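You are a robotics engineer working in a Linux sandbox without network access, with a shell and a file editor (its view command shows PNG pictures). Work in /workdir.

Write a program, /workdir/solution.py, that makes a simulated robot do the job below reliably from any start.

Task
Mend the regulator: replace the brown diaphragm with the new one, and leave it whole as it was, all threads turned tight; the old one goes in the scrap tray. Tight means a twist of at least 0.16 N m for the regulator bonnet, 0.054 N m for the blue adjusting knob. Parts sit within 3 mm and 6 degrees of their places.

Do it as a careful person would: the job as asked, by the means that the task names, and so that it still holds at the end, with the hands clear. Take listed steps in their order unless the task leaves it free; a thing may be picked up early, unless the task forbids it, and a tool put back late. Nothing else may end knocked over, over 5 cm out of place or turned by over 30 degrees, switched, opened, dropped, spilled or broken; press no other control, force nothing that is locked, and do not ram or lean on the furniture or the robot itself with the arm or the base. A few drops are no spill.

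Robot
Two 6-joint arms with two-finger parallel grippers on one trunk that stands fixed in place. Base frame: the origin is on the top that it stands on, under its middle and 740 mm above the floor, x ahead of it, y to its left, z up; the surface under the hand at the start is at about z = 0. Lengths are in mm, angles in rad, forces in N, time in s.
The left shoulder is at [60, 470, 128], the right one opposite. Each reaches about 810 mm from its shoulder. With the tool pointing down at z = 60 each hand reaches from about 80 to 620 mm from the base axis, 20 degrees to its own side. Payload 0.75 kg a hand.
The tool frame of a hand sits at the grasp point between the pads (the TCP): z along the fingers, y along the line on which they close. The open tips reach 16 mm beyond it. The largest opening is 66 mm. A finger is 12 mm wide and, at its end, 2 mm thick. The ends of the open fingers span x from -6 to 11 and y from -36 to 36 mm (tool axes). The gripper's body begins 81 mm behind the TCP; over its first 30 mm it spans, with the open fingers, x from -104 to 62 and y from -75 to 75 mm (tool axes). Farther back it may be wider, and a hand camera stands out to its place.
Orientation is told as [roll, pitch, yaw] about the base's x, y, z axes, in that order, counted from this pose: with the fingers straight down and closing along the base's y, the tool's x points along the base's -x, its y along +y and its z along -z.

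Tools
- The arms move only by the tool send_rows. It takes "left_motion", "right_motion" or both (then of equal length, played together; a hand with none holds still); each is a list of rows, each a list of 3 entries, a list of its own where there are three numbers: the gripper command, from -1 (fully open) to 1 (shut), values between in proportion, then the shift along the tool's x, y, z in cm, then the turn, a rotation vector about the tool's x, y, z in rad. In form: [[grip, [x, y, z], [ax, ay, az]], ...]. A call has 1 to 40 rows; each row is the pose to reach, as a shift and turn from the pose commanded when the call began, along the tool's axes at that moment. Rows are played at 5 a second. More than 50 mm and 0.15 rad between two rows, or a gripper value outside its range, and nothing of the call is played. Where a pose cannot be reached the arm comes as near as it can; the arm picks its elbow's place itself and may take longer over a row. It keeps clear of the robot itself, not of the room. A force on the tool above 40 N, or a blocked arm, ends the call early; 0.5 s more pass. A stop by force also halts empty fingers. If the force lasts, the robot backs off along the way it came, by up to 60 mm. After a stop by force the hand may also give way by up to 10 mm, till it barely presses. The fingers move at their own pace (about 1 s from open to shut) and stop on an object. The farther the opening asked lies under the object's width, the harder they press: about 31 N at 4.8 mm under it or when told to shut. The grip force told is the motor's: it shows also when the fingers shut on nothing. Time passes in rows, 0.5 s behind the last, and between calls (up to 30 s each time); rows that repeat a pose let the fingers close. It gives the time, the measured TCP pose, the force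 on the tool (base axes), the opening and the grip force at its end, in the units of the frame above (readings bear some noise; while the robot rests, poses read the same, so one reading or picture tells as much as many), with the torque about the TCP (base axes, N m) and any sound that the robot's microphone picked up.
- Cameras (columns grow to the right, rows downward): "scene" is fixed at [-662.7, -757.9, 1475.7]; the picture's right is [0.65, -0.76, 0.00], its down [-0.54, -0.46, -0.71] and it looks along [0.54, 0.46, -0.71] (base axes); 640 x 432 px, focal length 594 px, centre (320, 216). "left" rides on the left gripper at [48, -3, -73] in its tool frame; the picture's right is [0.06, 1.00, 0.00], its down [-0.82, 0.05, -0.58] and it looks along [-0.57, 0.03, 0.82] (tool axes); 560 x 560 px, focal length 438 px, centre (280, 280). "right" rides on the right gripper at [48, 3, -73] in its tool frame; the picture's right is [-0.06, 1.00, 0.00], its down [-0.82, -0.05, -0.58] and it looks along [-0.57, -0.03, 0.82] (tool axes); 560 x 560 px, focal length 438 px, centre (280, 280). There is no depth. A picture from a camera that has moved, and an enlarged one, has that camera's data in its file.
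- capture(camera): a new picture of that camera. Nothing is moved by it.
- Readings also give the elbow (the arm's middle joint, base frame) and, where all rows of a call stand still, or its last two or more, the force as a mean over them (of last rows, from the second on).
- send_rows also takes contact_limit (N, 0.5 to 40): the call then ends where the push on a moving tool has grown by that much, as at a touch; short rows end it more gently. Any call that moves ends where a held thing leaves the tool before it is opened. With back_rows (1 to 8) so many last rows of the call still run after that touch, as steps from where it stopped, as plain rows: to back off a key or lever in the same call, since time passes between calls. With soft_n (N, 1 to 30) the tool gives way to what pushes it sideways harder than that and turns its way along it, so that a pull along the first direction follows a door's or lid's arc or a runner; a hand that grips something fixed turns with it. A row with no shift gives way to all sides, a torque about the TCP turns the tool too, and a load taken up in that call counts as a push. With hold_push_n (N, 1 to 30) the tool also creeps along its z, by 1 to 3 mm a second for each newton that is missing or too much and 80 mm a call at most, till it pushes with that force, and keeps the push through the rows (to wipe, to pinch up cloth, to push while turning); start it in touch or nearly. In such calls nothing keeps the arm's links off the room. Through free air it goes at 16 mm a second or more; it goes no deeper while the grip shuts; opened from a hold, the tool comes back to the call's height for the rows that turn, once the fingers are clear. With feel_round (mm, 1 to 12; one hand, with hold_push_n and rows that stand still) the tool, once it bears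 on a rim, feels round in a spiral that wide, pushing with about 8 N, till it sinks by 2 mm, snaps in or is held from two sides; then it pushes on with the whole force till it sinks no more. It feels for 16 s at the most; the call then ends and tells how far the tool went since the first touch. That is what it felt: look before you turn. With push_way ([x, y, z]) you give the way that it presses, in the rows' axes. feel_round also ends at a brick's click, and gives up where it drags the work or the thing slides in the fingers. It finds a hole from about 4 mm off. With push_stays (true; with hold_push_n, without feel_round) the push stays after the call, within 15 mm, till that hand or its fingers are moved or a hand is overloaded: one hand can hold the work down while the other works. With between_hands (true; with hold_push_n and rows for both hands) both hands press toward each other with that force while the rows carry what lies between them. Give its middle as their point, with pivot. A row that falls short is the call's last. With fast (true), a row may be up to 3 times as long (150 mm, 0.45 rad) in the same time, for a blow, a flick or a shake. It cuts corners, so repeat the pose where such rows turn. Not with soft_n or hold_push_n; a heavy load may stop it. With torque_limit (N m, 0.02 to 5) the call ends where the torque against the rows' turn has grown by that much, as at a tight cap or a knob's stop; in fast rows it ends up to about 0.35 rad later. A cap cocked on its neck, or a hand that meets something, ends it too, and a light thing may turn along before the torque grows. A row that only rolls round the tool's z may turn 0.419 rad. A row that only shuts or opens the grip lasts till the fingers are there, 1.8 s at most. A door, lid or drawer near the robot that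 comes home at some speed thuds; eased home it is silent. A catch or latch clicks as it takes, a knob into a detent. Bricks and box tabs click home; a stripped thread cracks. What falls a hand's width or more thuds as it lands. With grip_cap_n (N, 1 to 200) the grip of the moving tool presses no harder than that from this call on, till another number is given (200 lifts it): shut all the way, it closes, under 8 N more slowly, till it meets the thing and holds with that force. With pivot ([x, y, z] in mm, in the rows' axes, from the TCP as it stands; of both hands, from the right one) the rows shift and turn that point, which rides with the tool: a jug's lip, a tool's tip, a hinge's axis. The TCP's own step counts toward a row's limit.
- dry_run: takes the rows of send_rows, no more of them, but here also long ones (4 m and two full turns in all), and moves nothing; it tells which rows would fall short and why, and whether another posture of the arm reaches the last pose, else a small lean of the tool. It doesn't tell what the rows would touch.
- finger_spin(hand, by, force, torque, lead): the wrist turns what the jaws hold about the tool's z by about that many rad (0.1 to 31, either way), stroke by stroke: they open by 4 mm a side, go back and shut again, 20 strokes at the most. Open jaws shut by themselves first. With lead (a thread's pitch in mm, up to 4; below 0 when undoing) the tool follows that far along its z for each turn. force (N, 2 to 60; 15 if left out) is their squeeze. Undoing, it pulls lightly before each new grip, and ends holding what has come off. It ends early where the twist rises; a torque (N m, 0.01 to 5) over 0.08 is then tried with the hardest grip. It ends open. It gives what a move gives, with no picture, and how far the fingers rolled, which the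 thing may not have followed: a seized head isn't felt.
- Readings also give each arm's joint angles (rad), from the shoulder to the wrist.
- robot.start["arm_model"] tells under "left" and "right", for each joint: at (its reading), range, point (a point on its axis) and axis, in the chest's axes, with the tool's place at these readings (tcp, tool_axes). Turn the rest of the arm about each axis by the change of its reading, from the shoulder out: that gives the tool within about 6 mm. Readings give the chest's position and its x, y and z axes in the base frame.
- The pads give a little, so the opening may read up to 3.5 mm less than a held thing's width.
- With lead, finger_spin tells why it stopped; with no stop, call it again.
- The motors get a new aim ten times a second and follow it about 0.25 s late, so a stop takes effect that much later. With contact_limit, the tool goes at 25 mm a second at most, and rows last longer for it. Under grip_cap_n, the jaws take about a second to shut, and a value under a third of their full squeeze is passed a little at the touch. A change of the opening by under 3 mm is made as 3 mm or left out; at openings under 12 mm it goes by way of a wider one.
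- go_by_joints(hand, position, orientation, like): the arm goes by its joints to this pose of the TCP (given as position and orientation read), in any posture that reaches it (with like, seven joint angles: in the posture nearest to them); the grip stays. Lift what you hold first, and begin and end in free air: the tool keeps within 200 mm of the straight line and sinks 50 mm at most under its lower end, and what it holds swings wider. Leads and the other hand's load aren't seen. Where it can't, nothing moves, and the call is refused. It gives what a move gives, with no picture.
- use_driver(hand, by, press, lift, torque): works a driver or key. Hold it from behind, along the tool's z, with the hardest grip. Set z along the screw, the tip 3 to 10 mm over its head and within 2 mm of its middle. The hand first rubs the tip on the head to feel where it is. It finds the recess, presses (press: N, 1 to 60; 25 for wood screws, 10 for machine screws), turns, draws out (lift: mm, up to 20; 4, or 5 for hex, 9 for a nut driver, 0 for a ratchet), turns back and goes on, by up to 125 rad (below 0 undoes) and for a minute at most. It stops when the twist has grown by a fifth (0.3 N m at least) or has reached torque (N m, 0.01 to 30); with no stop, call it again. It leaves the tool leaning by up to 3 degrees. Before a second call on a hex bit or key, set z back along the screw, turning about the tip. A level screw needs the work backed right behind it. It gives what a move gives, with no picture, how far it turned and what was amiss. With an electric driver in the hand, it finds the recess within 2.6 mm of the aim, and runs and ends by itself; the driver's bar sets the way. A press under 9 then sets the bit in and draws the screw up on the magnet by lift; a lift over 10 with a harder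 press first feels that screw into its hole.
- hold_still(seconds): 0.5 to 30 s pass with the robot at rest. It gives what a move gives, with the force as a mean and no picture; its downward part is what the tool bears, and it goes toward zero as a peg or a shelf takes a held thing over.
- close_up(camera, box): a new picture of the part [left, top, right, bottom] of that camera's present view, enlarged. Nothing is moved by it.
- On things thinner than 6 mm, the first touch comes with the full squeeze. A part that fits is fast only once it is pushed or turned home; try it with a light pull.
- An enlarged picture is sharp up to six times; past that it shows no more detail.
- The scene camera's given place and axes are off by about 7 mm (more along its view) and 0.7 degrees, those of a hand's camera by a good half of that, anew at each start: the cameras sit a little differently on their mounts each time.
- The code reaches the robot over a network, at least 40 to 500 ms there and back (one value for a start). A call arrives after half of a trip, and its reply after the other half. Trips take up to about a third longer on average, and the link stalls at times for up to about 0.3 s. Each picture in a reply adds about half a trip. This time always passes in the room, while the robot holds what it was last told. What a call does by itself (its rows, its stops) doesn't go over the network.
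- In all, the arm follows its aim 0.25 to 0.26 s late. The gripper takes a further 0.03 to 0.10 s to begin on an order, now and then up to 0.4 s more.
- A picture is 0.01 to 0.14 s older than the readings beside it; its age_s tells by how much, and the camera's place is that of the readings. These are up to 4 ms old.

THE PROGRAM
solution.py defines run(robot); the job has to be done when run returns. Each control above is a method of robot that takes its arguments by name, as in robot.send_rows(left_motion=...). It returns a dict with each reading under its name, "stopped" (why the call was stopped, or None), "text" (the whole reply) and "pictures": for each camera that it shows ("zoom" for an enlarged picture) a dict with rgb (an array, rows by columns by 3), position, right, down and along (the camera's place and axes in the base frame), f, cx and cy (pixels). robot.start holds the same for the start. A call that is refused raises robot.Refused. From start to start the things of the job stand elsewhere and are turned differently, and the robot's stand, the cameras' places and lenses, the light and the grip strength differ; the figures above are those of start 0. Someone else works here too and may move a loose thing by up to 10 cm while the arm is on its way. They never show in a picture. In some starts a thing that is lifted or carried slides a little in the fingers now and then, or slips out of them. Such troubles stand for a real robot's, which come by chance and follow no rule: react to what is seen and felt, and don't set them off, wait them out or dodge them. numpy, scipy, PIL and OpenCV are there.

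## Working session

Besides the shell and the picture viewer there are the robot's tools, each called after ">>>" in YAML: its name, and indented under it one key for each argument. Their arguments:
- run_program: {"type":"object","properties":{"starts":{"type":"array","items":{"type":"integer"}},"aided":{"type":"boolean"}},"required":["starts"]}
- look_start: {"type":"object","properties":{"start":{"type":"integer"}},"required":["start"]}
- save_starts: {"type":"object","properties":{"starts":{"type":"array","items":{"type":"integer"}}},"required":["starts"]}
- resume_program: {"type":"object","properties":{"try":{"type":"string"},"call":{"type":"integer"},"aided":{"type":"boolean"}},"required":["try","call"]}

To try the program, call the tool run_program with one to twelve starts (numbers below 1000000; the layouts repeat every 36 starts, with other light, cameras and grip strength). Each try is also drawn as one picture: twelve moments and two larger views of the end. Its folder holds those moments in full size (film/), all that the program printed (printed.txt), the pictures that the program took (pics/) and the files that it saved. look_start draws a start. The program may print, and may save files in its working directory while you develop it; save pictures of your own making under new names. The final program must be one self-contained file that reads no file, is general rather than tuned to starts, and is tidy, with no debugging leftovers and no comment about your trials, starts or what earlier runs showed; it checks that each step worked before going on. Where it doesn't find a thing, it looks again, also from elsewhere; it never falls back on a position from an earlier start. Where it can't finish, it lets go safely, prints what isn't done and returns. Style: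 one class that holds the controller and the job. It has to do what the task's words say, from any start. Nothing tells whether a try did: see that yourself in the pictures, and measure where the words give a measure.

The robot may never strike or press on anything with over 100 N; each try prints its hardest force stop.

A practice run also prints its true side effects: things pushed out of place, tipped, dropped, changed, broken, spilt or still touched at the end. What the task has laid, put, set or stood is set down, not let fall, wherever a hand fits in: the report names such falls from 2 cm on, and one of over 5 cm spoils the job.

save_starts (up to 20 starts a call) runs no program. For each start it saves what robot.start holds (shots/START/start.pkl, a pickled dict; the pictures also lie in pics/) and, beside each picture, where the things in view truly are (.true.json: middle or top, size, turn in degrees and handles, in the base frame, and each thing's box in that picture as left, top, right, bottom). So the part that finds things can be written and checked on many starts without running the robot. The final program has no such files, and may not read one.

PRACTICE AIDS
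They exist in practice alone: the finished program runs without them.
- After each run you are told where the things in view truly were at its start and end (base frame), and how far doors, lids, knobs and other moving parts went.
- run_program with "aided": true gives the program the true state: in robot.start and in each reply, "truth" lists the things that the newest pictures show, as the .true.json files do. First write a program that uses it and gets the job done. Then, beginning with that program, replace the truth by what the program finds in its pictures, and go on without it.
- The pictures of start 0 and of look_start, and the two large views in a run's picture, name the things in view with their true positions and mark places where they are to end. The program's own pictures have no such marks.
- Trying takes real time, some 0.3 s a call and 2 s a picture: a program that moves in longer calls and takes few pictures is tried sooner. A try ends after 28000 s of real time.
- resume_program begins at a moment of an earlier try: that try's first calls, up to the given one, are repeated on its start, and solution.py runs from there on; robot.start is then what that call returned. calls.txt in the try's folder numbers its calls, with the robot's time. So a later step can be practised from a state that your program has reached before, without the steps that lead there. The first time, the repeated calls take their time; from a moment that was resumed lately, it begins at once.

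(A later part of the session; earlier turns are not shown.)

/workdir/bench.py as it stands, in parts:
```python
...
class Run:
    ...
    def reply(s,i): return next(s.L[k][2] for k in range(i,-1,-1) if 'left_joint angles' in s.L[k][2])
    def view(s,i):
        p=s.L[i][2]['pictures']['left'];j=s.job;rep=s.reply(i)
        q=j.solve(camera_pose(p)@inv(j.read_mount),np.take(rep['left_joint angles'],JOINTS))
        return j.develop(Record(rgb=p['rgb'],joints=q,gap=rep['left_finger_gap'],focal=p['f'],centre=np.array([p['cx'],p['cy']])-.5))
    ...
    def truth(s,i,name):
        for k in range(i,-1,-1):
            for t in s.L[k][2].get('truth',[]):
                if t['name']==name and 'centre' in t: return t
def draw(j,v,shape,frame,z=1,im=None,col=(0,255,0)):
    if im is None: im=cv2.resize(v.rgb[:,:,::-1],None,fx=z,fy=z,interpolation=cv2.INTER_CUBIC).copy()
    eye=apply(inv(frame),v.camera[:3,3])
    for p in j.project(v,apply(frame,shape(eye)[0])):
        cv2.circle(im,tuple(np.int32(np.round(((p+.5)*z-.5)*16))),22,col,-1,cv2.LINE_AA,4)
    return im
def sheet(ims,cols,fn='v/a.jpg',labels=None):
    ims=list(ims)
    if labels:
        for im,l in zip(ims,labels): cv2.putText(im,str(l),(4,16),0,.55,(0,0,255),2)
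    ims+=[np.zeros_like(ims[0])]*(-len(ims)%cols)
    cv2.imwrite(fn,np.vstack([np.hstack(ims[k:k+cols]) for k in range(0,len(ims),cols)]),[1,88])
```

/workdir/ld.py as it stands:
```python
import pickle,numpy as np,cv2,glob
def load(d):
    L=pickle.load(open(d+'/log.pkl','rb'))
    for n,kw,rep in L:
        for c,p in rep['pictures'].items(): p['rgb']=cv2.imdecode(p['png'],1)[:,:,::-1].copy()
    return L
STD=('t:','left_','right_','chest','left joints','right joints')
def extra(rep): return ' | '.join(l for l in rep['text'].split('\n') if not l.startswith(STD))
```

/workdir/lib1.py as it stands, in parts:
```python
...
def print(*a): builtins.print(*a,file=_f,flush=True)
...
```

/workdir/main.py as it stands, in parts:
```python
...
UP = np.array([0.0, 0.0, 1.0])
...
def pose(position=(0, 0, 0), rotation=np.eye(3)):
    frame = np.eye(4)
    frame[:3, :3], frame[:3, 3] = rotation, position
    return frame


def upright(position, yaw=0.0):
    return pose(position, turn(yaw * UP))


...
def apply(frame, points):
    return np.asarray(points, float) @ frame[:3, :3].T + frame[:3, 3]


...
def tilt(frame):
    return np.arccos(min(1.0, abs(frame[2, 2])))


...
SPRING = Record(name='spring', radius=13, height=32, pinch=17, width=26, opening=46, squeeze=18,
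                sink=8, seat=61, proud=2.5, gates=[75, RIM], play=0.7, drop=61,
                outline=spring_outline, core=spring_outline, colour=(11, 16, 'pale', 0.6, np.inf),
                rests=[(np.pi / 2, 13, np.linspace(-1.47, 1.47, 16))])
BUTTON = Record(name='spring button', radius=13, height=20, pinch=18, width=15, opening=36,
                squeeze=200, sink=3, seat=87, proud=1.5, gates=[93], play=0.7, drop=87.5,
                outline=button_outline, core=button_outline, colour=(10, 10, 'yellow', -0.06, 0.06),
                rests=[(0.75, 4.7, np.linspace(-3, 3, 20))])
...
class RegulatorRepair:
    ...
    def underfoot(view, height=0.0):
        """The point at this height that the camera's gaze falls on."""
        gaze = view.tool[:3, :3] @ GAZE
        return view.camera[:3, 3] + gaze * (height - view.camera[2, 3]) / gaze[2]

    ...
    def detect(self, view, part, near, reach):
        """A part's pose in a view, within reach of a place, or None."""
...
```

```bash
cd /workdir && sed -n 930,1440p main.py
```

```text
                best, best_share = fit.pose, fit.share
            if best_share > 0.75:
                break
        return best

    def guesses(self, view, part, near, reach):
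        """Poses that a part may have: as last known, else standing or fallen over nearby."""
        if reach < 100:
            yield near
        floors = [near[:3, 3] * [1, 1, 0]]
        if self.mounted(near):
            floors.append(apply(self.regulator, part.seat * UP))
        outward = bearing(near[:3, 3] - self.shoulder)
        rests = [np.eye(4)] + [leaning(rise * UP, 0, lean, outward + way)
                               for lean, rise, ways in part.rests for way in ways]
        found = [(score, pose(place, rest[:3, :3])) for floor in floors for rest in rests
                 for score, place in self.candidates(
                     view, partial(turned, part.outline, rest[:3, :3]), floor + rest[:3, 3], reach)]
        for _, guess in sorted(found, key=lambda hit: -hit[0])[:20]:
            yield guess

    def unhidden(self, outline, place):
        """The outline of a thing at a place, less what the regulator hides of it."""
        body = np.c_[apply(inv(place) @ self.regulator, BODY[:, :3]), BODY[:, 3]]
        return lambda eye: clear_of(outline(eye), eye, body)

    def mistaken(self, view, part, place):
        """Whether a loose thing's colour, or a known thing's place, shows it to be another."""
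        if self.mounted(place):
            return False
        if beside(apply(place, part.height / 2 * UP), self.obstacles((part, TRAY))).min() < -5:
            return True
        radius, height, plane, low, high = part.colour
        ring = self.project(view, apply(place, arc(radius, height * UP, 0, np.pi, 24, None)[0]))
        colour = np.median(map_coordinates(view.planes[plane], ring.T[::-1], order=1))
        return not low < colour < high

    def detect_tray(self, view, centre, reach):
        """The middle of a tray-sized patch of yellow near a centre, or None."""
        corner = np.array([centre[0] - reach - 60, centre[1] - reach - 60, TRAY.height / 2])
        flat = self.flatten(view, self.yellow(view), corner, 2.0, (int(reach + 60),) * 2)
        disc = np.float32(np.hypot(*np.mgrid[-30:31, -30:31]) < 30)
        score = cv2.filter2D(flat, -1, disc / disc.sum(), borderType=cv2.BORDER_CONSTANT)
        if score.max() < 0.35:
            return None
        row, column = np.unravel_index(score.argmax(), score.shape)
        return pose([corner[0] + 2 * column, corner[1] + 2 * row, 0])

    def yellow(self, view):
        """A view's pixels: 1 if yellow, -1 if not, 0 behind the fingers or the held part."""
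        marks = np.float32(np.where(view.planes['yellow'] > 0.15, 1, -1) * view.free)
        if self.held:
            rims = [arc(self.held.radius + 2, z * UP, 0, np.pi, 16, None)[0]
                    for z in (0, min(self.held.height, 40))]
            pixels = self.project(view, apply(view.tool @ self.in_hand, np.concatenate(rims)))
            cv2.fillConvexPoly(marks, cv2.convexHull(np.int32(pixels)), 0)
        return marks

    def search(self, part, views=()):
        """Survey the table for a part; a second view from aside tells it from a picture of it."""
        last = self.places.pop(part.name, None)
        for view in itertools.chain(views, self.survey(last)):
            found = self.detect(view, part, pose(self.underfoot(view)), 220)
            if found is None:
                continue
            for yaw in bearing(found[:3, 3] - self.shoulder) + np.array([0.6, -0.6, 0.0]):
                tool = self.vantage(found[:3, 3], 400, yaw)
                if tool is not None and apart(tool, view.tool) > 50 and self.move(tool):
                    again = self.detect(self.look(), part, found, 40)
                    if again is not None and apart(again, found) < (35 if part is TRAY else 8):
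                        self.places[part.name] = again
                        return
                    break
        raise RuntimeError(f'the {part.name} was not found')

    def relocate(self, part):
        """Look for a part that is not where it was: first round that place, then everywhere."""
        last = self.places[part.name]
        self.ascend(SAFE_HEIGHT - 40)
        tool = self.vantage(last[:3, 3] * [1, 1, 0], 400, bearing(last[:3, 3] - self.shoulder))
        if self.move(tool):
            view = self.look()
            found = self.detect(view, part, last, 130)
            if found is not None:
                self.places[part.name] = found
                return
        self.search(part)

    def bare_spots(self, part):
        """The best bare places on the table within easy reach, each with a cost."""
        cells = self.cells()[::5, ::5].reshape(-1, 3)
        bare = distance_transform_edt(self.table > 0)[::5, ::5].ravel() * MAP_CELL
        things = self.obstacles()
        room = beside(cells, things)
        route = np.linspace(self.regulator[:3, 3], cells, 6)
        passage = beside(route, things[things[:, 3] > 160]).min((0, 2), initial=np.inf)
        wanted = np.where(things[:, 3] > 80, 105, 50 + part.height / 2)
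        reach = (cells - self.shoulder)[:, :2]
        inside = reach @ [np.sin(WAIST_RANGE[1]), np.cos(WAIST_RANGE[1])]
        lacks = [(10, part.radius + 25 - bare), (1.5, 85 - bare), (4, (wanted - room).max(1)),
                 (20, part.radius + 20 - room.min(1)), (20, 30 - inside),
                 (10, abs(norm(reach, axis=1) - 375) - 180), (10, 110 - passage)]
        cost = sum(weight * np.maximum(0, lack) for weight, lack in lacks)
        cost += 0.25 * norm(cells - self.regulator[:3, 3], axis=1)
        for _ in range(12):
            best = cost.argmin()
            yield cost[best] / 5, pose(cells[best])
            cost[norm(cells - cells[best], axis=1) < 35] = np.inf

    # ------------------------------------------------------------ handling parts

    def grasps(self, part, place, leans=LEANS):
        """Tool poses to take a part at a place, or to stand it there, each with a cost."""
        grip = self.in_hand if self.held else pose(PADS, DOWN)
        point = apply(place, (0 if self.held else part.pinch) * UP)
        outward = bearing(point - self.shoulder)
        if tilt(place) > FALLEN:
            options = [(bearing(-side * place[:3, 2]), side * lean, 60 * (tilt(place) - lean))
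                       for side in (1, -1) for lean in leans if 0 <= tilt(place) - lean < 1]
        elif self.mounted(place):
            options = [(bearing(self.regulator[:3, 0]) + roll, 0.0, abs(roll))
                       for roll in (0, -0.8, 0.8)]
        else:
            options = [(outward + roll, lean,
                        2 * abs(roll) + 80 * abs(lean) + 15 * (abs(lean) > UPRIGHT))
                       for roll in np.arange(-2.7, 2.8, 0.3) for lean in leans]
        things = self.obstacles((part, TRAY) if self.binned(place) else (part,))
        visible = self.unhidden(part.outline, place)
        for yaw, lean, cost in options:
            rise = (part.radius if self.held else 8) * np.sin(abs(abs(lean) - tilt(place)))
            tool = leaning(point + rise * UP, yaw, lean, yaw) @ inv(grip)
            cost += 25 * sum(norm(difference(tool, tried) / [30, 30, 30, 0.7, 0.7, 0.7]) < 1
                             for tried in self.blocked)
            if not self.mounted(place):
                eye = apply(inv(place) @ tool, self.mount[:3, 3])
                cost += 20 * (1 - len(visible(eye)[0]) / len(part.outline(eye)[0]))
            yield cost + self.crowding(tool, part.opening, things), tool

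    def choose(self, part, grasps):
        """The cheapest of these tool poses that the arm reaches, and can come to and leave."""
        for _, tool in sorted(grasps, key=lambda option: option[0]):
            ends = [tool, tool @ pose(-(part.height - part.pinch + 30) * UP)]
            if self.held:
                ends.append(raised(tool, TRAY.height + 15))
            reachable = all(self.posture(end, MARGIN + SPARE) is not None for end in ends)
            if reachable and self.admits(tool):
                return tool
        raise RuntimeError(f'the place for the {part.name} is out of reach')

    def pick(self, part):
        """Take hold of a part, looking at it anew on the way down; False if that fails."""
        self.open(part.opening)
        place = self.places[part.name]
        grasp = self.choose(part, self.grasps(part, place))
        above = part.height - part.pinch + 24
        if not self.travel(grasp @ pose(-above * UP)):
            self.blocked.append(grasp)
            return False
        for back in (above, 0, 0):
            found = self.detect(self.look(), part, place, 40)
            if found is None or (back == 0 and apart(found, place) > 6):
                self.blocked.append(grasp)
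                self.move(self.tool @ pose(-(above - back) * UP), 12)
                self.relocate(part)
                return False
            shift = apply(found, part.pinch * UP) - apply(place, part.pinch * UP)
            place = self.places[part.name] = found
            grasp = pose(shift) @ grasp
            if norm(shift) > 15:
                return False
            if back:
                self.settle(grasp @ pose(-back * UP), 2.0, 3.0)
                self.move(raised(grasp, 2), 8)
            elif self.settle(grasp, 1.1, 1.4, tries=0):
                break
            if not self.settle(grasp, 0.9, 1.2) and not self.settle(grasp, 2.0, 2.0, tries=0):
                break
        if self.settle(grasp, 2.0, 2.0, tries=0):
            self.shut(part.squeeze)
            if self.take(part, place):
                return self.lift(place[2, 3] + (18 if self.mounted(place) else 12))
        self.blocked.append(grasp)
        self.move(grasp @ pose(-above * UP), 8)
        return False

    def take(self, part, place):
        """Begin to carry the part that the jaws have shut on; False if they have missed it."""
        if not self.gripping(part.width):
            self.open(part.opening)
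            return False
        view = self.look()
        place = inv(view.tool) @ place
        axis = DOWN @ place[:3, 2]
        guess = pose(place[:3, 3] * [1, 0, 1], DOWN @ turn([0, np.arctan2(axis[0], axis[2]), 0]))
        fit = self.fit(view, part.outline, view.tool @ guess, [1.5, 0.7, 0.7, 0.015, 0.02, 0.001],
                       CLOSING_IN, pose(part.pinch * UP))
        self.held = part
        self.in_hand = self.grasped = inv(view.tool) @ fit.pose if fit.share > 0.5 else guess
        return True

    def inspect(self):
        """See whether the held part has slid or swung in the fingers; False if it is lost."""
        part = self.held
        self.places[part.name] = self.tool @ self.in_hand
        if not self.gripping(part.width):
            self.open(part.opening)
            return False
        view = self.look()
        guesses = [(-0.02, self.grasped, CLOSING_IN[2:])]
        for lean, slide in itertools.product(0.17 * np.arange(-4, 5),
                                             range(-8, part.height - part.pinch, 4)):
            guess = pose(PADS, turn([0, lean, 0])) @ pose(slide * UP - PADS) @ self.grasped
            guesses.append((0.2 * abs(lean) + 0.003 * abs(slide), guess, CLOSING_IN))
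        best, best_score = None, 0.42
        for doubt, guess, reaches in sorted(guesses, key=lambda option: option[0]):
            if best_score > 0.85 - 2 * doubt and best is not None:
                break
            fit = self.fit(view, part.outline, view.tool @ guess, [0.5, 0.7, 3, 0.015, 0.12, 0.001],
                           reaches, pose(apply(inv(guess), PADS)))
            if fit.share - doubt > best_score and fit.hits > 25:
                best, best_score = fit.pose, fit.share - doubt
        if best is None:
            self.feel_down()
            return False
        self.in_hand, self.places[part.name] = inv(view.tool) @ best, best
        return True

    def feel_down(self):
        """Lower the held part by feel till it stands on something, and let go."""
        down = inv(self.aim)[:3, :3] @ -UP * (self.tool @ self.in_hand)[2, 3]
        self.play(np.outer(np.linspace(0, 1, 31)[1:], [*down, 0, 0, 0]), contact_limit=15)
        self.release(self.held)

    def lift(self, height):
        """Raise the held part till its foot is at this height; it is let go if it sticks."""
        rise = max(0.0, height - (self.tool @ self.in_hand)[2, 3])
        goal = raised(self.tool, rise)
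        if self.posture(goal) is None:
            goal = self.tool @ pose(-rise * UP)
        self.move(goal, 8)
        if self.held and self.gripping(self.held.width) and self.tool[2, 3] < goal[2, 3] - 8:
            self.release(self.held)
        return self.held is not None

    def release(self, part):
        """Let go and draw the hand straight back; the part's pose as then seen, or None."""
        place = self.tool @ self.in_hand
        self.relax()
        self.open(part.opening)
        self.move(self.tool @ pose(-(part.height - part.pinch + 26) * UP), 8)
        found = self.detect(self.look(), part, place, 40)
        self.places[part.name] = place if found is None else found
        return found

    def carry(self, place, height):
        """Carry the held part to a height above a place; False if it does not get there."""
        tool = place @ inv(self.in_hand)
        if self.travel(raised(tool, height + self.held.sink)):
            return self.inspect()
        self.blocked.append(tool)
        return False

    def set_down(self, part, place):
        """Lower the held part onto a place and let go; its pose as then seen, or None."""
        if not self.move(raised(place, 4) @ inv(self.in_hand), 8) or not self.inspect():
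            return None
        self.creep(place[2, 3] - 0.5, self.in_hand[:3, 3])
        return self.release(part)

    def over_tray(self, spot):
        """Whether all that the last view shows round a spot is the tray's yellow."""
        corner = spot[:3, 3] - [34, 34, 0]
        flat = self.flatten(self.view, self.yellow(self.view), corner, 2.0, (35, 35))
        return (flat > 0.5).sum() > max(40, 12 * (flat < -0.5).sum())

    def park(self, part):
        """Stand the held part on a bare spot of the table."""
        leans = [0.0, 0.3, -0.3] if tilt(self.in_hand) > FALLEN else [0.0]
        grasps = [(cost + more, tool) for cost, spot in self.bare_spots(part)
                  for more, tool in self.grasps(part, spot, leans)]
        place = self.choose(part, grasps) @ self.in_hand
        found = self.set_down(part, place) if self.carry(place, 22) else None
        if self.held:
            self.table[norm(self.cells() - place[:3, 3], axis=2) < 10] = 0
        return found is not None and tilt(found) < 0.15

    def discard(self, part):
        """Lay the held part in the scrap tray."""
        spot = raised(self.places[TRAY.name], TRAY.floor)
        place = self.choose(part, self.grasps(part, spot)) @ self.in_hand
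        if not self.carry(place, TRAY.height + 10):
            return False
        if not self.over_tray(spot):
            self.relocate(TRAY)
            return False
        found = self.set_down(part, place)
        return found is not None and apart(found, spot) < 25

    def align(self, gate, across):
        """Bring the held part just over a gate, by sight of both; True if it was there.

        It will pass the gate on a swing of the shoulder, so the goal lies on that swing.
        """
        site, foot = self.site(self.view), self.in_hand[:3, 3]
        joints = self.posture(raised(site, gate) @ inv(self.in_hand))
        if joints is None:
            raise RuntimeError('the regulator is out of reach')
        goal = self.chain(joints + self.swing(3, joints, foot))[0]
        if self.settle(goal, 1.3 * across, 1.6, foot, tries=0):
            return True
        if self.tool[2, 3] > goal[2, 3] + 7:
            self.move(raised(goal, 3), 6)
        self.settle(goal, across, max(1.3, 2 * across), foot)
        return False

    def install(self, part):
        """Lower the held part into its place in the regulator and see that it is seated."""
        clear = part.gates[0] + 12
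        if tilt(self.in_hand) < UPRIGHT:
            if not self.carry(self.regulator, clear):
                return False
            for _ in range(7 + 3 * len(part.gates)):
                if tilt(self.in_hand) > UPRIGHT:
                    break
                site = self.site(self.view)
                place = inv(site) @ self.places[part.name]
                if place[2, 3] < part.drop + 1.5 and tilt(place) < 0.1:
                    found = self.release(part)
                    return found is not None and self.seated(part, found)
                gate = next((gate for gate in part.gates if gate < place[2, 3] + 2), part.gates[-1])
                if self.align(gate, part.play):
                    depth = part.drop if gate == part.gates[-1] else gate - 4
                    self.creep(site[2, 3] + depth, self.in_hand[:3, 3])
                if not self.inspect():
                    return False
            self.lift(clear)
        if self.inspect():
            self.park(part)
        return False

    def bring(self, part, deliver):
        """Pick a part up and deliver it, starting over whenever a check fails."""
        for _ in range(8):
            if self.bumps > 2:
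                raise RuntimeError('the hand keeps running into something')
            if self.held is None:
                screwed = part is BONNET and self.mounted(self.places[part.name])
                if not (self.unscrew_bonnet() if screwed else self.pick(part)):
                    continue
            if self.inspect() and deliver(part):
                return
        raise RuntimeError(f'the {part.name} could not be put in its place')

    # ------------------------------------------------------------ threads

    def grip_thread(self, thread, wrist):
        """Shut the jaws on the knob or the bonnet, on its axis and with the wrist at this angle."""
        self.open(BONNET.opening)
        self.roll(self.joints[5] - wrist)
        yaw = bearing(-self.tool[:3, 0])
        goal = upright(apply(self.regulator, thread.pinch * UP), yaw) @ HANGING @ pose(-PADS)
        if abs(goal[2, 3] - self.tool[2, 3]) > 8:
            self.move(goal, 10)
        self.settle(goal, 0.8, 1.5)
        self.shut(200)
        if not self.gripping(BONNET.width + 1):
            raise RuntimeError(f'the {thread.name} could not be gripped')

    def knob_height(self):
        """Rise off the knob and measure the height of its top."""
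        self.open(BONNET.opening)
        self.ascend(180)
        for height, yaw in ((180, 0.0), (195, 0.7), (195, -0.7), (220, 0.0)):
            self.move(raised(self.regulator, height) @ upright([0, 0, 0], yaw) @ HANGING)
            view = self.look()
            site = self.site(view)
            fit = self.fit(view, knob_outline, raised(site, 53), [0.3, 0.3, 5, 0.002, 0.002, 0.001],
                           [5, 3, 1.5, 0.8])
            if fit.share > 0.5:
                return (inv(site) @ fit.pose)[2, 3] + BONNET.height
        raise RuntimeError('the knob is not to be seen on the regulator')

    def unscrew(self, thread, angle):
        strokes = int(np.ceil(angle / 4.4))
        for _ in range(strokes):
            self.grip_thread(thread, 1.7 - angle / strokes)
            self.roll(-angle / strokes, 0.25, -angle / strokes * PITCH / (2 * np.pi))

    def unscrew_bonnet(self):
        """Turn the bonnet off its thread and lift it over the spring."""
        angle = 2 * np.pi * (BONNET.seat - self.places[BONNET.name][2, 3]) / PITCH + 4.4
        for _ in range(5):
            self.unscrew(BONNET_THREAD, max(angle, 2.0))
            before = self.tool
            self.move(raised(before, 7) @ upright([0, 0, 0], -0.15), 2)
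            rise = self.tool[2, 3] - before[2, 3]
            if rise > 4:
                self.places[BONNET.name] = raised(self.regulator, BONNET.seat + rise)
                taken = self.take(BONNET, self.places[BONNET.name])
                return taken and self.lift(BUTTON.seat + BUTTON.height + 8)
            self.move(before, 2)
            angle = 4.0
        raise RuntimeError('the bonnet did not come off')

    def tighten(self, thread):
        """Turn in strokes till the twist rises, then in small steps; True once it is enough."""
        for _ in range(int(thread.turns * 2 * np.pi / 3.8) + 5):
            self.grip_thread(thread, 2.2)
            if self.roll(3.8, 0.1, 3.8 * PITCH / (2 * np.pi), torque_limit=thread.brake):
                continue
            twists = [self.twist()]
            while len(twists) < 12 and np.mean(twists[-2:]) < thread.twist:
                self.roll(0.035)
                twists.append(self.twist())
            if np.mean(twists[-2:]) >= thread.least:
                self.relax()
                return True
        return False

    def twist(self):
        return self.reply['left_ft_torque'][2]

    # ------------------------------------------------------------ the job

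    def prepare(self):
        """Find everything, and stand a new diaphragm closer that takes a leaning hand."""
        self.clear_right_hand()
        self.find_regulator()
        self.calibrate()
        views = list(self.survey())
        for view in views:
            self.chart(view)
        self.find_leaflet()
        self.search(TRAY, views)
        self.search(NEW, views)
        grasp = self.choose(NEW, self.grasps(NEW, self.places[NEW.name]))
        for part in (OLD, SPRING, BUTTON, BONNET):
            self.places[part.name] = raised(self.regulator, CLOSED if part is BONNET else part.seat)
        if tilt(grasp) > UPRIGHT and self.crowding(grasp, NEW.opening, self.obstacles([NEW])) < 20:
            self.bring(NEW, self.park)

    def back_off_knob(self):
        self.travel(raised(self.regulator, 185) @ HANGING)
        self.closed_height = self.knob_height()
        missing = KNOB_THREAD.turns
        for _ in range(3):
            self.unscrew(KNOB_THREAD, 2 * np.pi * missing)
            self.open_height = self.knob_height()
            missing = KNOB_THREAD.turns - (self.open_height - self.closed_height) / PITCH
            if missing < 0.8:
                return
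        raise RuntimeError('the knob did not turn')

    def close_bonnet(self):
        """Screw the bonnet on; where it comes tight too high, it is taken off and set on anew."""
        for _ in range(3):
            self.bring(BONNET, self.install)
            tight = self.tighten(BONNET_THREAD)
            rise = self.knob_height() - self.open_height
            if tight and rise < 1.2:
                return
            self.places[BONNET.name] = raised(self.regulator, CLOSED + max(0.0, rise))
        raise RuntimeError('the bonnet did not come tight')

    def close_knob(self):
        for _ in range(2):
            if self.tighten(KNOB_THREAD) and abs(self.knob_height() - self.closed_height) < 1.2:
                return
        raise RuntimeError('the knob did not come tight at its former height')

    def withdraw(self):
        """Put down whatever is still held and take the hand clear."""
        for _ in range(3):
            with suppress(RuntimeError):
                if self.held and self.inspect():
                    self.park(self.held)
        if self.held:
            self.feel_down()
        self.open(66)
        self.ascend(SAFE_HEIGHT - 40)

    def run(self):
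        steps = [('find the regulator, the new diaphragm and the tray', self.prepare),
                 ('back off the knob', self.back_off_knob),
                 ('take off the bonnet', partial(self.bring, BONNET, self.park)),
                 ('take off the spring button', partial(self.bring, BUTTON, self.park)),
                 ('take out the spring', partial(self.bring, SPRING, self.park)),
                 ('scrap the brown diaphragm', partial(self.bring, OLD, self.discard)),
                 ('fit the new diaphragm', partial(self.bring, NEW, self.install)),
                 ('put back the spring', partial(self.bring, SPRING, self.install)),
                 ('put back the spring button', partial(self.bring, BUTTON, self.install)),
                 ('put back and tighten the bonnet', self.close_bonnet),
                 ('tighten the knob', self.close_knob)]
        try:
            while steps:
                steps[0][1]()
                steps.pop(0)
            print('The regulator is mended.')
        except (RuntimeError, self.robot.Refused) as trouble:
            print(f'Stopped: {trouble}. Not done: ' + '; '.join(name for name, _ in steps) + '.')
        with suppress(self.robot.Refused):
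            self.withdraw()


def run(robot):
    RegulatorRepair(robot).run()
```

```bash
cd /workdir && cat hook.py mk.sh bench.py t27.py dev/ed1.py ol.sh dbg.sh ins.sh pics.py; ls runs | tail -30
```

```text
# ======== development hooks (not part of the final program) ========
import pickle as _pk, time as _tm, traceback as _tb
np.set_printoptions(suppress=True, precision=2, linewidth=220)
class Logged:
    def __init__(s,robot):
        s._r=robot; s.start=robot.start; s.Refused=robot.Refused; s.log=[('start',{},s._strip(robot.start))]; s.truth={}
    def _strip(s,rep):
        o=dict(rep); o['pictures']={c:{**{k:v for k,v in p.items() if k!='rgb'},'png':cv2.imencode('.png',p['rgb'][:,:,::-1])[1]} for c,p in rep.get('pictures',{}).items()}
        return o
    def __getattr__(s,n):
        f=getattr(s._r,n)
        def g(**kw):
            rep=f(**kw); s.log.append((n,kw,s._strip(rep)))
            x=' | '.join(l for l in rep['text'].split('\n') if not l.startswith(('t:','left_','right_','chest','left joints','right joints')))
            if n not in('capture','close_up') and (x.strip() or rep.get('stopped')): _p('!!',rep.get('stopped'),x[:300])
            for t in rep.get('truth',[]):
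                if 'centre' in t and any(k in t['name'] for k in('diaph','bonnet','knob','spring','tray','leaflet')):
                    k=(t['centre'],t.get('tilt'))
                    if s.truth.get(t['name'])!=k: s.truth[t['name']]=k;_p('   TRUE',t['name'],t['centre'],'tilt',t.get('tilt'),t.get('foot_top_z'))
            return rep
        return g
_D=Record(f=None,depth=0,robot=None)
def _p(*a):
    if _D.f: print('%4d'%(len(_D.robot.log)-1),' '*_D.depth,*a,file=_D.f,flush=True)
def _s(x):
    if isinstance(x,np.ndarray) and x.shape==(4,4): return '<%s t%.1f y%.0f>'%(x[:3,3].round(1),np.degrees(tilt(x)),np.degrees(bearing(x[:3,0]*np.sign(x[2,2]))))
    if isinstance(x,Record):
        if hasattr(x,'name'): return x.name
        if hasattr(x,'share'): return 'fit(%s %d %.2f)'%(_s(x.pose),x.hits,x.share)
        return 'view'
    if isinstance(x,(tuple,list)): return '('+','.join(map(_s,x))+')'
    if isinstance(x,(float,np.floating)): return '%.2f'%x
    if callable(x): return getattr(x,'__name__','f')
    return str(x)
def _wrap(name,big):
    f=getattr(RegulatorRepair,name)
    def g(self,*a,**k):
        if big: _p('>',name,*map(_s,a),'t=%s'%self.reply['t'])
        n=len(_D.robot.log);_D.depth+=1
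        try: r=f(self,*a,**k)
        finally: _D.depth-=1
        x=''
        if name in('settle','move','creep'):
            if name=='settle' and len(_D.robot.log)==n and k.get('tries')==0: return r
            x='n=%d at %s'%(len(_D.robot.log)-n,_s(self.tool))
            if name!='creep' and a[0] is not None: x+=' err %s'%difference(a[0],self.tool)[:3].round(1)
            x+=' F%s'%self.reply['left_wrist_force']
        if name=='inspect' and self.held: x='in_hand %s axis %s place %s'%(self.in_hand[:3,3],np.degrees(self.in_hand[:2,2]).round(1),_s(self.places[self.held.name]))
        if name=='shut': x='gap %s force %s'%(self.reply['left_finger_gap'],self.reply['left_gripper_force'])
        if name=='roll': x='q6 %.2f T%s F%s %s'%(self.joints[5],self.reply['left_ft_torque'],self.reply['left_wrist_force'],_s(self.tool))
        if name=='calibrate': x='offsets %s mount %s reg %s gain %s sag %s drag %s'%(np.degrees(self.offsets),difference(self.mount,self.read_mount)*[1,1,1,57,57,57],_s(self.regulator),self.gain,(self.sag*1e3).round(0),(self.drag*1e3).round(0))
        if name=='fit': _p('  fit',getattr(a[1],'__name__','part')[:6],_s(r));return r
        _p('<' if big else ' ',name,*([] if big or name in('move','settle','choose') else map(_s,a)),'->',_s(r),x)
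        return r
    setattr(RegulatorRepair,name,g)
for _n in 'find_regulator calibrate search relocate pick set_down park discard install bring tighten unscrew release back_off_knob unscrew_bonnet close_bonnet close_knob withdraw'.split(): _wrap(_n,True)
for _n in 'move settle creep roll shut detect inspect spot_regulator site choose align seated knob_height over_tray fit find_fingertips admits'.split(): _wrap(_n,False)
def run(robot,out='dbg.txt'):
    _D.robot=robot=Logged(robot);_D.f=open(out,'w');_D.job=job=RegulatorRepair(robot);t=_tm.process_time()
    try: job.run()
    except Exception: _tb.print_exc();_p(_tb.format_exc())
    finally:
        print('calls',len(robot.log),'t',job.reply['t'],'cpu %.0f'%(_tm.process_time()-t))
        if out=='dbg.txt': _pk.dump(robot.log,open('log.pkl','wb'))
cd /workdir; cat main.py hook.py > solution.py; python3 -c "import solution"
# offline access to recorded views, with each run's calibration taken from its dbg.txt
import re,glob,numpy as np,cv2,functools
from ld import load
import main as M
from main import *
np.set_printoptions(suppress=True,precision=2,linewidth=200)
num=lambda s:np.array([float(x) for x in re.findall(r'-?\d+\.?\d*(?:e-?\d+)?',s)])
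def frame_of(s):
    v=num(s);return upright(v[:3],np.radians(v[4]))
class Run:
    def __init__(s,p):
        s.dir=sorted(glob.glob('runs/%s'%p))[-1];s.L=load(s.dir);s.lines=open(s.dir+'/dbg.txt').read().split('\n');s.name=p
        class R: start=s.L[0][2]
        j=s.job=RegulatorRepair(R)
        l=next(l for l in s.lines if '< calibrate' in l)
        m=re.search(r'offsets (\[.*?\]) mount (\[.*?\]) reg (<.*?>) gain (\[.*?\])',l)
        j.offsets=np.radians(num(m[1]));d=num(m[2])
        j.mount=pose(j.read_mount[:3,3]+d[:3],turn(d[3:]/57)@j.read_mount[:3,:3])
        j.regulator=frame_of(m[3]);j.gain=np.float32(num(m[4]))
    def reply(s,i): return next(s.L[k][2] for k in range(i,-1,-1) if 'left_joint angles' in s.L[k][2])
    def view(s,i):
        p=s.L[i][2]['pictures']['left'];j=s.job;rep=s.reply(i)
        q=j.solve(camera_pose(p)@inv(j.read_mount),np.take(rep['left_joint angles'],JOINTS))
        return j.develop(Record(rgb=p['rgb'],joints=q,gap=rep['left_finger_gap'],focal=p['f'],centre=np.array([p['cx'],p['cy']])-.5))
    def find(s,pat):
        return [(int(l.split()[0]),l) for l in s.lines if re.search(pat,l) and l.split()[0].isdigit()]
    def truth(s,i,name):
        for k in range(i,-1,-1):
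            for t in s.L[k][2].get('truth',[]):
                if t['name']==name and 'centre' in t: return t
def draw(j,v,shape,frame,z=1,im=None,col=(0,255,0)):
    if im is None: im=cv2.resize(v.rgb[:,:,::-1],None,fx=z,fy=z,interpolation=cv2.INTER_CUBIC).copy()
    eye=apply(inv(frame),v.camera[:3,3])
    for p in j.project(v,apply(frame,shape(eye)[0])):
        cv2.circle(im,tuple(np.int32(np.round(((p+.5)*z-.5)*16))),22,col,-1,cv2.LINE_AA,4)
    return im
def sheet(ims,cols,fn='v/a.jpg',labels=None):
    ims=list(ims)
    if labels:
        for im,l in zip(ims,labels): cv2.putText(im,str(l),(4,16),0,.55,(0,0,255),2)
    ims+=[np.zeros_like(ims[0])]*(-len(ims)%cols)
    cv2.imwrite(fn,np.vstack([np.hstack(ims[k:k+cols]) for k in range(0,len(ims),cols)]),[1,88])
# replay take/inspect for a part on recorded views
from bench import *
import sys
def replay(name,part,show=None):
    r=Run(name);j=r.job;cur=None;place=None;out=[]
    tn={'spring':'green spring','bonnet':'regulator bonnet'}.get(part.name,part.name)
    j.feel_down=lambda:None;j.open=lambda w:None
    def at(i):
        v=r.view(i);j.joints=v.joints;j.reply=r.reply(i);j.view=v;j.look=lambda:v;return v
    for l in r.lines:
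        m=re.search(r'> bring (.*?) g ',l)
        if m: cur=m[1]
        if cur!=part.name or not l.strip() or not l.split()[0].isdigit(): continue
        i=int(l.split()[0])
        if ' detect view' in l and l.rstrip().endswith('>'):
            v=at(i);j.held=None
            g=frame_of(re.findall(r'<.*?>',l)[0])
            place=j.detect(v,part,g,40)
            out.append((i,'det',None if place is None else (place[:3,3].round(1),np.degrees(tilt(place)).round(1))))
            if place is None: place=g
        elif ' shut ' in l and r.L[i+1][0]=='capture':
            v=at(i+1);j.take(part,place);out.append((i+1,'take',(j.in_hand[:3,3].round(1),np.degrees(j.in_hand[:2,2]).round(1))))
        elif ' inspect ' in l and j.held:
            k=max(k for k in range(i+1) if r.L[k][0]=='capture')
            if k<i: k=max(q for q in range(k) if r.L[q][0]=='capture')
            v=at(k);ok=j.inspect();t=r.truth(k,tn)
            out.append((k,'insp',(j.in_hand[:3,3].round(1),np.degrees(j.in_hand[:2,2]).round(1)) if ok else None))
            if show is not None and (k in show):
                f=v.tool@j.in_hand;im=draw(j,v,part.outline,f,2);c=np.clip(j.project(v,apply(f,part.height/2*UP)),100,460);x,y=np.int32((c-100)*2)
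                IMS.append((im[y:y+400,x:x+400].copy(),'%s %d'%(name[-2:],k)))
    return out
IMS=[]
if __name__=='__main__':
    for n,sh in (('041_start83',[196,201,484,493,497,522,560,592]),('041_start84',[146,151,316,325])):
        for o in replay(n,BUTTON,sh): print(*o)
    sheet([x[0] for x in IMS],4,labels=[x[1] for x in IMS])
import re
s=open('main.py').read()
def rep(a,b,n=1):
    global s
    assert s.count(a)==n,(s.count(a),a)
    s=s.replace(a,b)
def meth(name,new):
    """replace a whole method (with decorator kept)"""
    global s
    m=re.search(r'    def %s\(.*?(?=\n    (?:def |@|# ---)|\n\ndef run)'%name,s,re.S)
    assert m,name
    s=s[:m.start()]+new.strip('\n')+'\n'+s[m.end():]
# outline of a run: big steps and trouble only
for r in "$@"; do d=$(ls -d /workdir/runs/$r* | tail -1); echo "== $d"; grep -E '> (bring|relocate|search|park|tighten)|< .*-> False|stopped|heard|inspect -> False|left the|Error' $d/dbg.txt | sed -E 's/  */ /g; s/ t=[0-9.]+//; s/ (g|None) / /; s/diaphragm//; s/\(the readings.*//; s/the force on the tool passed its limit/F/' | grep -v "torque\|twist" | cut -c1-70 | tr '\n' ';'; echo; done
# usage: dbg.sh run from to [fit]
d=$(ls -d /workdir/runs/$1* | tail -1); awk -v a=${2:-0} -v b=${3:-99999} '$1>=a && $1<=b' $d/dbg.txt | (if [ -z "$4" ]; then grep -v '  fit '; else cat; fi) | sed 's/  */ /g' | cut -c1-200
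# compact trace of install attempts
sh dbg.sh $1 $2 $3 | grep -E "inspect|move|creep|settle|> install|> park|< install|< pick|stopped" | sed -E 's/ -> True//; s/ n=/ n/; s/in_hand//; s/ y-?[0-9]+>/>/; s/place //; s/ at / /; s/ F\[.*, (.*)\]/ F\1/; s/ t=.*//' | awk '/> install/{on=1} /> park|< install/{if(on)print; on=0} on' | cut -c1-110
import sys,glob
from ld import *
from mont import mont
d=sys.argv[1] if sys.argv[1]!='last' else sorted(glob.glob('runs/*'))[-1]
L=load(d)
ims=[(i,list(r['pictures'].values())[0]['rgb'][:,:,::-1].copy()) for i,(n,k,r) in enumerate(L) if n in('capture','close_up')]
sc=float(sys.argv[2]);cols=int(sys.argv[3])
if len(sys.argv)>4: ims=eval('ims'+sys.argv[4]) if sys.argv[4][0]=='[' else [m for m in ims if m[0] in eval(sys.argv[4]+',')]
o=[]
for i,m in ims:
    m=cv2.resize(m,None,fx=sc,fy=sc,interpolation=cv2.INTER_AREA if sc<1 else cv2.INTER_CUBIC);cv2.putText(m,str(i),(4,18),0,.6,(0,255,0),2);o.append(m)
cv2.imwrite('v/a.jpg',mont(o,cols),[1,90]);print(len(o))
037_start15
037_start18
037_start19
037_start20
037_start21
037_start22
038_start59
038_start60
038_start61
038_start62
038_start63
038_start64
039_start64
039_start65
039_start66
039_start67
039_start68
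039_start70
039_start71
040_start72
040_start73
040_start75
040_start76
040_start77
040_start78
040_start80
040_start81
040_start82
041_start83
041_start84
```

```bash
cd /workdir && sh mk.sh && cat > t29.py <<'EOF'
from bench import *
import time
r=Run('040_start72');j=r.job
print([i for i,(n,k,_) in enumerate(r.L) if n=='capture' and i>150])
for l in r.lines:
    if 'TRUE' in l and 'spring' in l: print(l)
EOF
python3 t29.py | tail -40
```

```text
 169        TRUE green spring [200.0, 319.0, 108.0] tilt 0 [92.0, 124.0]
 169        TRUE spring button [202.0, 318.0, 133.0] tilt 41 [113.0, 153.0]
 170        TRUE green spring [378.0, 543.0, 107.0] tilt 4 [90.0, 124.0]
 170        TRUE spring button [379.0, 541.0, 133.0] tilt 43 [113.0, 152.0]
 171        TRUE green spring [387.0, 555.0, 107.0] tilt 4 [90.0, 124.0]
 171        TRUE spring button [387.0, 553.0, 132.0] tilt 43 [112.0, 152.0]
 172        TRUE green spring [389.0, 553.0, 42.0] tilt 4 [25.0, 59.0]
 172        TRUE spring button [390.0, 552.0, 68.0] tilt 43 [48.0, 88.0]
 174         TRUE green spring [388.0, 553.0, 18.0] tilt 3 [2.0, 35.0]
 174         TRUE spring button [389.0, 552.0, 44.0] tilt 42 [24.0, 64.0]
 176         TRUE green spring [387.0, 553.0, 17.0] tilt 3 [0.0, 33.0]
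 176         TRUE spring button [388.0, 551.0, 42.0] tilt 42 [22.0, 62.0]
 177         TRUE spring button [389.0, 552.0, 42.0] tilt 42 [22.0, 62.0]
 178         TRUE green spring [388.0, 553.0, 16.0] tilt 2 [0.0, 33.0]
 178         TRUE spring button [389.0, 552.0, 42.0] tilt 41 [22.0, 61.0]
 179         TRUE green spring [388.0, 553.0, 16.0] tilt 1 [0.0, 32.0]
 179         TRUE spring button [390.0, 552.0, 41.0] tilt 40 [22.0, 61.0]
 180         TRUE green spring [388.0, 553.0, 16.0] tilt 0 [0.0, 32.0]
 181         TRUE spring button [390.0, 553.0, 41.0] tilt 40 [22.0, 61.0]
 253        TRUE spring button [390.0, 552.0, 41.0] tilt 40 [22.0, 61.0]
 255        TRUE green spring [387.0, 551.0, 24.0] tilt 1 [8.0, 40.0]
 255        TRUE spring button [389.0, 551.0, 50.0] tilt 39 [30.0, 69.0]
 257        TRUE green spring [470.0, 487.0, 13.0] tilt 90 [-5.0, 31.0]
 257        TRUE spring button [431.0, 552.0, 12.0] tilt 43 [-8.0, 32.0]
 258       TRUE green spring [465.0, 490.0, 13.0] tilt 90 [-4.0, 30.0]
 258       TRUE spring button [434.0, 552.0, 12.0] tilt 43 [-8.0, 32.0]
 259       TRUE spring button [435.0, 552.0, 12.0] tilt 43 [-8.0, 32.0]
 260         TRUE spring button [436.0, 552.0, 12.0] tilt 43 [-8.0, 32.0]
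 261        TRUE spring button [439.0, 552.0, 12.0] tilt 43 [-8.0, 32.0]
 262        TRUE spring button [442.0, 551.0, 12.0] tilt 43 [-8.0, 32.0]
 264        TRUE spring button [445.0, 551.0, 12.0] tilt 43 [-8.0, 32.0]
 265         TRUE spring button [448.0, 551.0, 12.0] tilt 43 [-8.0, 32.0]
 266         TRUE spring button [452.0, 550.0, 12.0] tilt 43 [-8.0, 32.0]
 267        TRUE spring button [453.0, 550.0, 12.0] tilt 43 [-8.0, 32.0]
 268          TRUE spring button [462.0, 549.0, 12.0] tilt 43 [-8.0, 32.0]
 269          TRUE spring button [467.0, 549.0, 12.0] tilt 43 [-8.0, 32.0]
 271          TRUE spring button [477.0, 548.0, 12.0] tilt 43 [-8.0, 32.0]
 272          TRUE spring button [484.0, 547.0, 12.0] tilt 43 [-8.0, 32.0]
 274          TRUE spring button [494.0, 546.0, 12.0] tilt 43 [-8.0, 32.0]
 275          TRUE spring button [500.0, 546.0, 12.0] tilt 43 [-8.0, 32.0]
```

```bash
cd /workdir && cat > t29.py <<'EOF'
from bench import *
import time
r=Run('040_start72');j=r.job
caps=[i for i,(n,k,_) in enumerate(r.L) if n=='capture' and i>256]
print(caps,[r.reply(i)['t'] for i in caps])
ims=[]
for i in caps:
    v=r.view(i);j.view=v;j.joints=v.joints;j.reply=r.reply(i)
    im=v.rgb[:,:,::-1].copy()
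    for part,tn in ((SPRING,'green spring'),(BUTTON,'spring button')):
        last=upright([387,551,0])
        for reach,near in ((130,last),(220,pose(j.underfoot(v)))):
            t=time.process_time();f=j.detect(v,part,near,reach)
            print(i,part.name,reach,None if f is None else (apply(f,part.height/2*UP).round(1),np.degrees(tilt(f)).round()),r.truth(i,tn)['centre'],'%.1fs'%(time.process_time()-t))
            if f is not None: draw(j,v,part.outline,f,im=im,col=(0,0,255))
    ims.append(im)
sheet(ims[:9],3,labels=caps)
EOF
python3 t29.py | tail -60
```

```text
267 spring 130 None [465.0, 490.0, 13.0] 0.8s
267 spring 220 (array([596.1, 699.6,  11.8]), np.float64(81.0)) [465.0, 490.0, 13.0] 2.0s
267 spring button 130 (array([416.2, 436.7,  11.4]), np.float64(57.0)) [453.0, 550.0, 12.0] 2.0s
267 spring button 220 (array([462.3, 410.6,  13.1]), np.float64(48.0)) [453.0, 550.0, 12.0] 5.2s
270 spring 130 (array([467.6, 493.8,  11.7]), np.float64(88.0)) [465.0, 490.0, 13.0] 0.8s
270 spring 220 (array([467.3, 493.7,  12. ]), np.float64(89.0)) [465.0, 490.0, 13.0] 2.0s
270 spring button 130 None [467.0, 549.0, 12.0] 2.0s
270 spring button 220 (array([548.8, 704.2,  12.3]), np.float64(45.0)) [467.0, 549.0, 12.0] 5.5s
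273 spring 130 None [465.0, 490.0, 13.0] 0.8s
273 spring 220 None [465.0, 490.0, 13.0] 2.1s
273 spring button 130 (array([482.6, 554.1,  13.7]), np.float64(48.0)) [484.0, 547.0, 12.0] 2.2s
273 spring button 220 None [484.0, 547.0, 12.0] 5.6s
276 spring 130 None [465.0, 490.0, 13.0] 0.3s
276 spring 220 None [465.0, 490.0, 13.0] 2.2s
276 spring button 130 None [500.0, 546.0, 12.0] 1.1s
276 spring button 220 None [500.0, 546.0, 12.0] 5.4s
279 spring 130 None [465.0, 490.0, 13.0] 0.1s
279 spring 220 None [465.0, 490.0, 13.0] 2.2s
279 spring button 130 None [500.0, 546.0, 12.0] 0.3s
279 spring button 220 None [500.0, 546.0, 12.0] 5.4s
284 spring 130 None [465.0, 490.0, 13.0] 0.0s
284 spring 220 None [465.0, 490.0, 13.0] 1.5s
284 spring button 130 None [500.0, 546.0, 12.0] 0.0s
284 spring button 220 (array([ 254. , -130.9,   13.4]), np.float64(38.0)) [500.0, 546.0, 12.0] 4.4s
288 spring 130 None [465.0, 490.0, 13.0] 0.0s
288 spring 220 None [465.0, 490.0, 13.0] 2.2s
288 spring button 130 None [500.0, 546.0, 12.0] 0.0s
288 spring button 220 (array([ 259.4, -142.1,   10.8]), np.float64(44.0)) [500.0, 546.0, 12.0] 5.2s
295 spring 130 None [465.0, 490.0, 13.0] 0.0s
295 spring 220 None [465.0, 490.0, 13.0] 1.5s
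295 spring button 130 None [500.0, 546.0, 12.0] 0.0s
295 spring button 220 None [500.0, 546.0, 12.0] 4.0s
300 spring 130 None [465.0, 490.0, 13.0] 0.0s
300 spring 220 None [465.0, 490.0, 13.0] 2.0s
300 spring button 130 None [500.0, 546.0, 12.0] 0.0s
300 spring button 220 None [500.0, 546.0, 12.0] 5.4s
307 spring 130 None [465.0, 490.0, 13.0] 0.0s
307 spring 220 None [465.0, 490.0, 13.0] 1.6s
307 spring button 130 None [500.0, 546.0, 12.0] 0.0s
307 spring button 220 (array([ 217.4, -215.9,    9.6]), np.float64(7.0)) [500.0, 546.0, 12.0] 4.0s
312 spring 130 None [465.0, 490.0, 13.0] 0.0s
312 spring 220 None [465.0, 490.0, 13.0] 2.0s
312 spring button 130 None [500.0, 546.0, 12.0] 0.0s
312 spring button 220 (array([ 250.7, -142.5,   10.9]), np.float64(44.0)) [500.0, 546.0, 12.0] 5.1s
316 spring 130 None [465.0, 490.0, 13.0] 0.0s
316 spring 220 None [465.0, 490.0, 13.0] 1.4s
316 spring button 130 None [500.0, 546.0, 12.0] 0.0s
316 spring button 220 None [500.0, 546.0, 12.0] 3.9s
320 spring 130 None [465.0, 490.0, 13.0] 0.0s
320 spring 220 None [465.0, 490.0, 13.0] 2.1s
320 spring button 130 None [500.0, 546.0, 12.0] 0.0s
320 spring button 220 (array([ 257.6, -142.3,   10.7]), np.float64(46.0)) [500.0, 546.0, 12.0] 5.2s
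325 spring 130 None [465.0, 490.0, 13.0] 0.7s
325 spring 220 None [465.0, 490.0, 13.0] 1.5s
325 spring button 130 (array([234.5, 429.9,  10.6]), np.float64(48.0)) [500.0, 546.0, 12.0] 2.2s
325 spring button 220 (array([227.4, 266.6,   8.1]), np.float64(32.0)) [500.0, 546.0, 12.0] 4.0s
330 spring 130 None [465.0, 490.0, 13.0] 0.0s
330 spring 220 None [465.0, 490.0, 13.0] 2.0s
330 spring button 130 None [500.0, 546.0, 12.0] 0.0s
330 spring button 220 None [500.0, 546.0, 12.0] 5.1s
```

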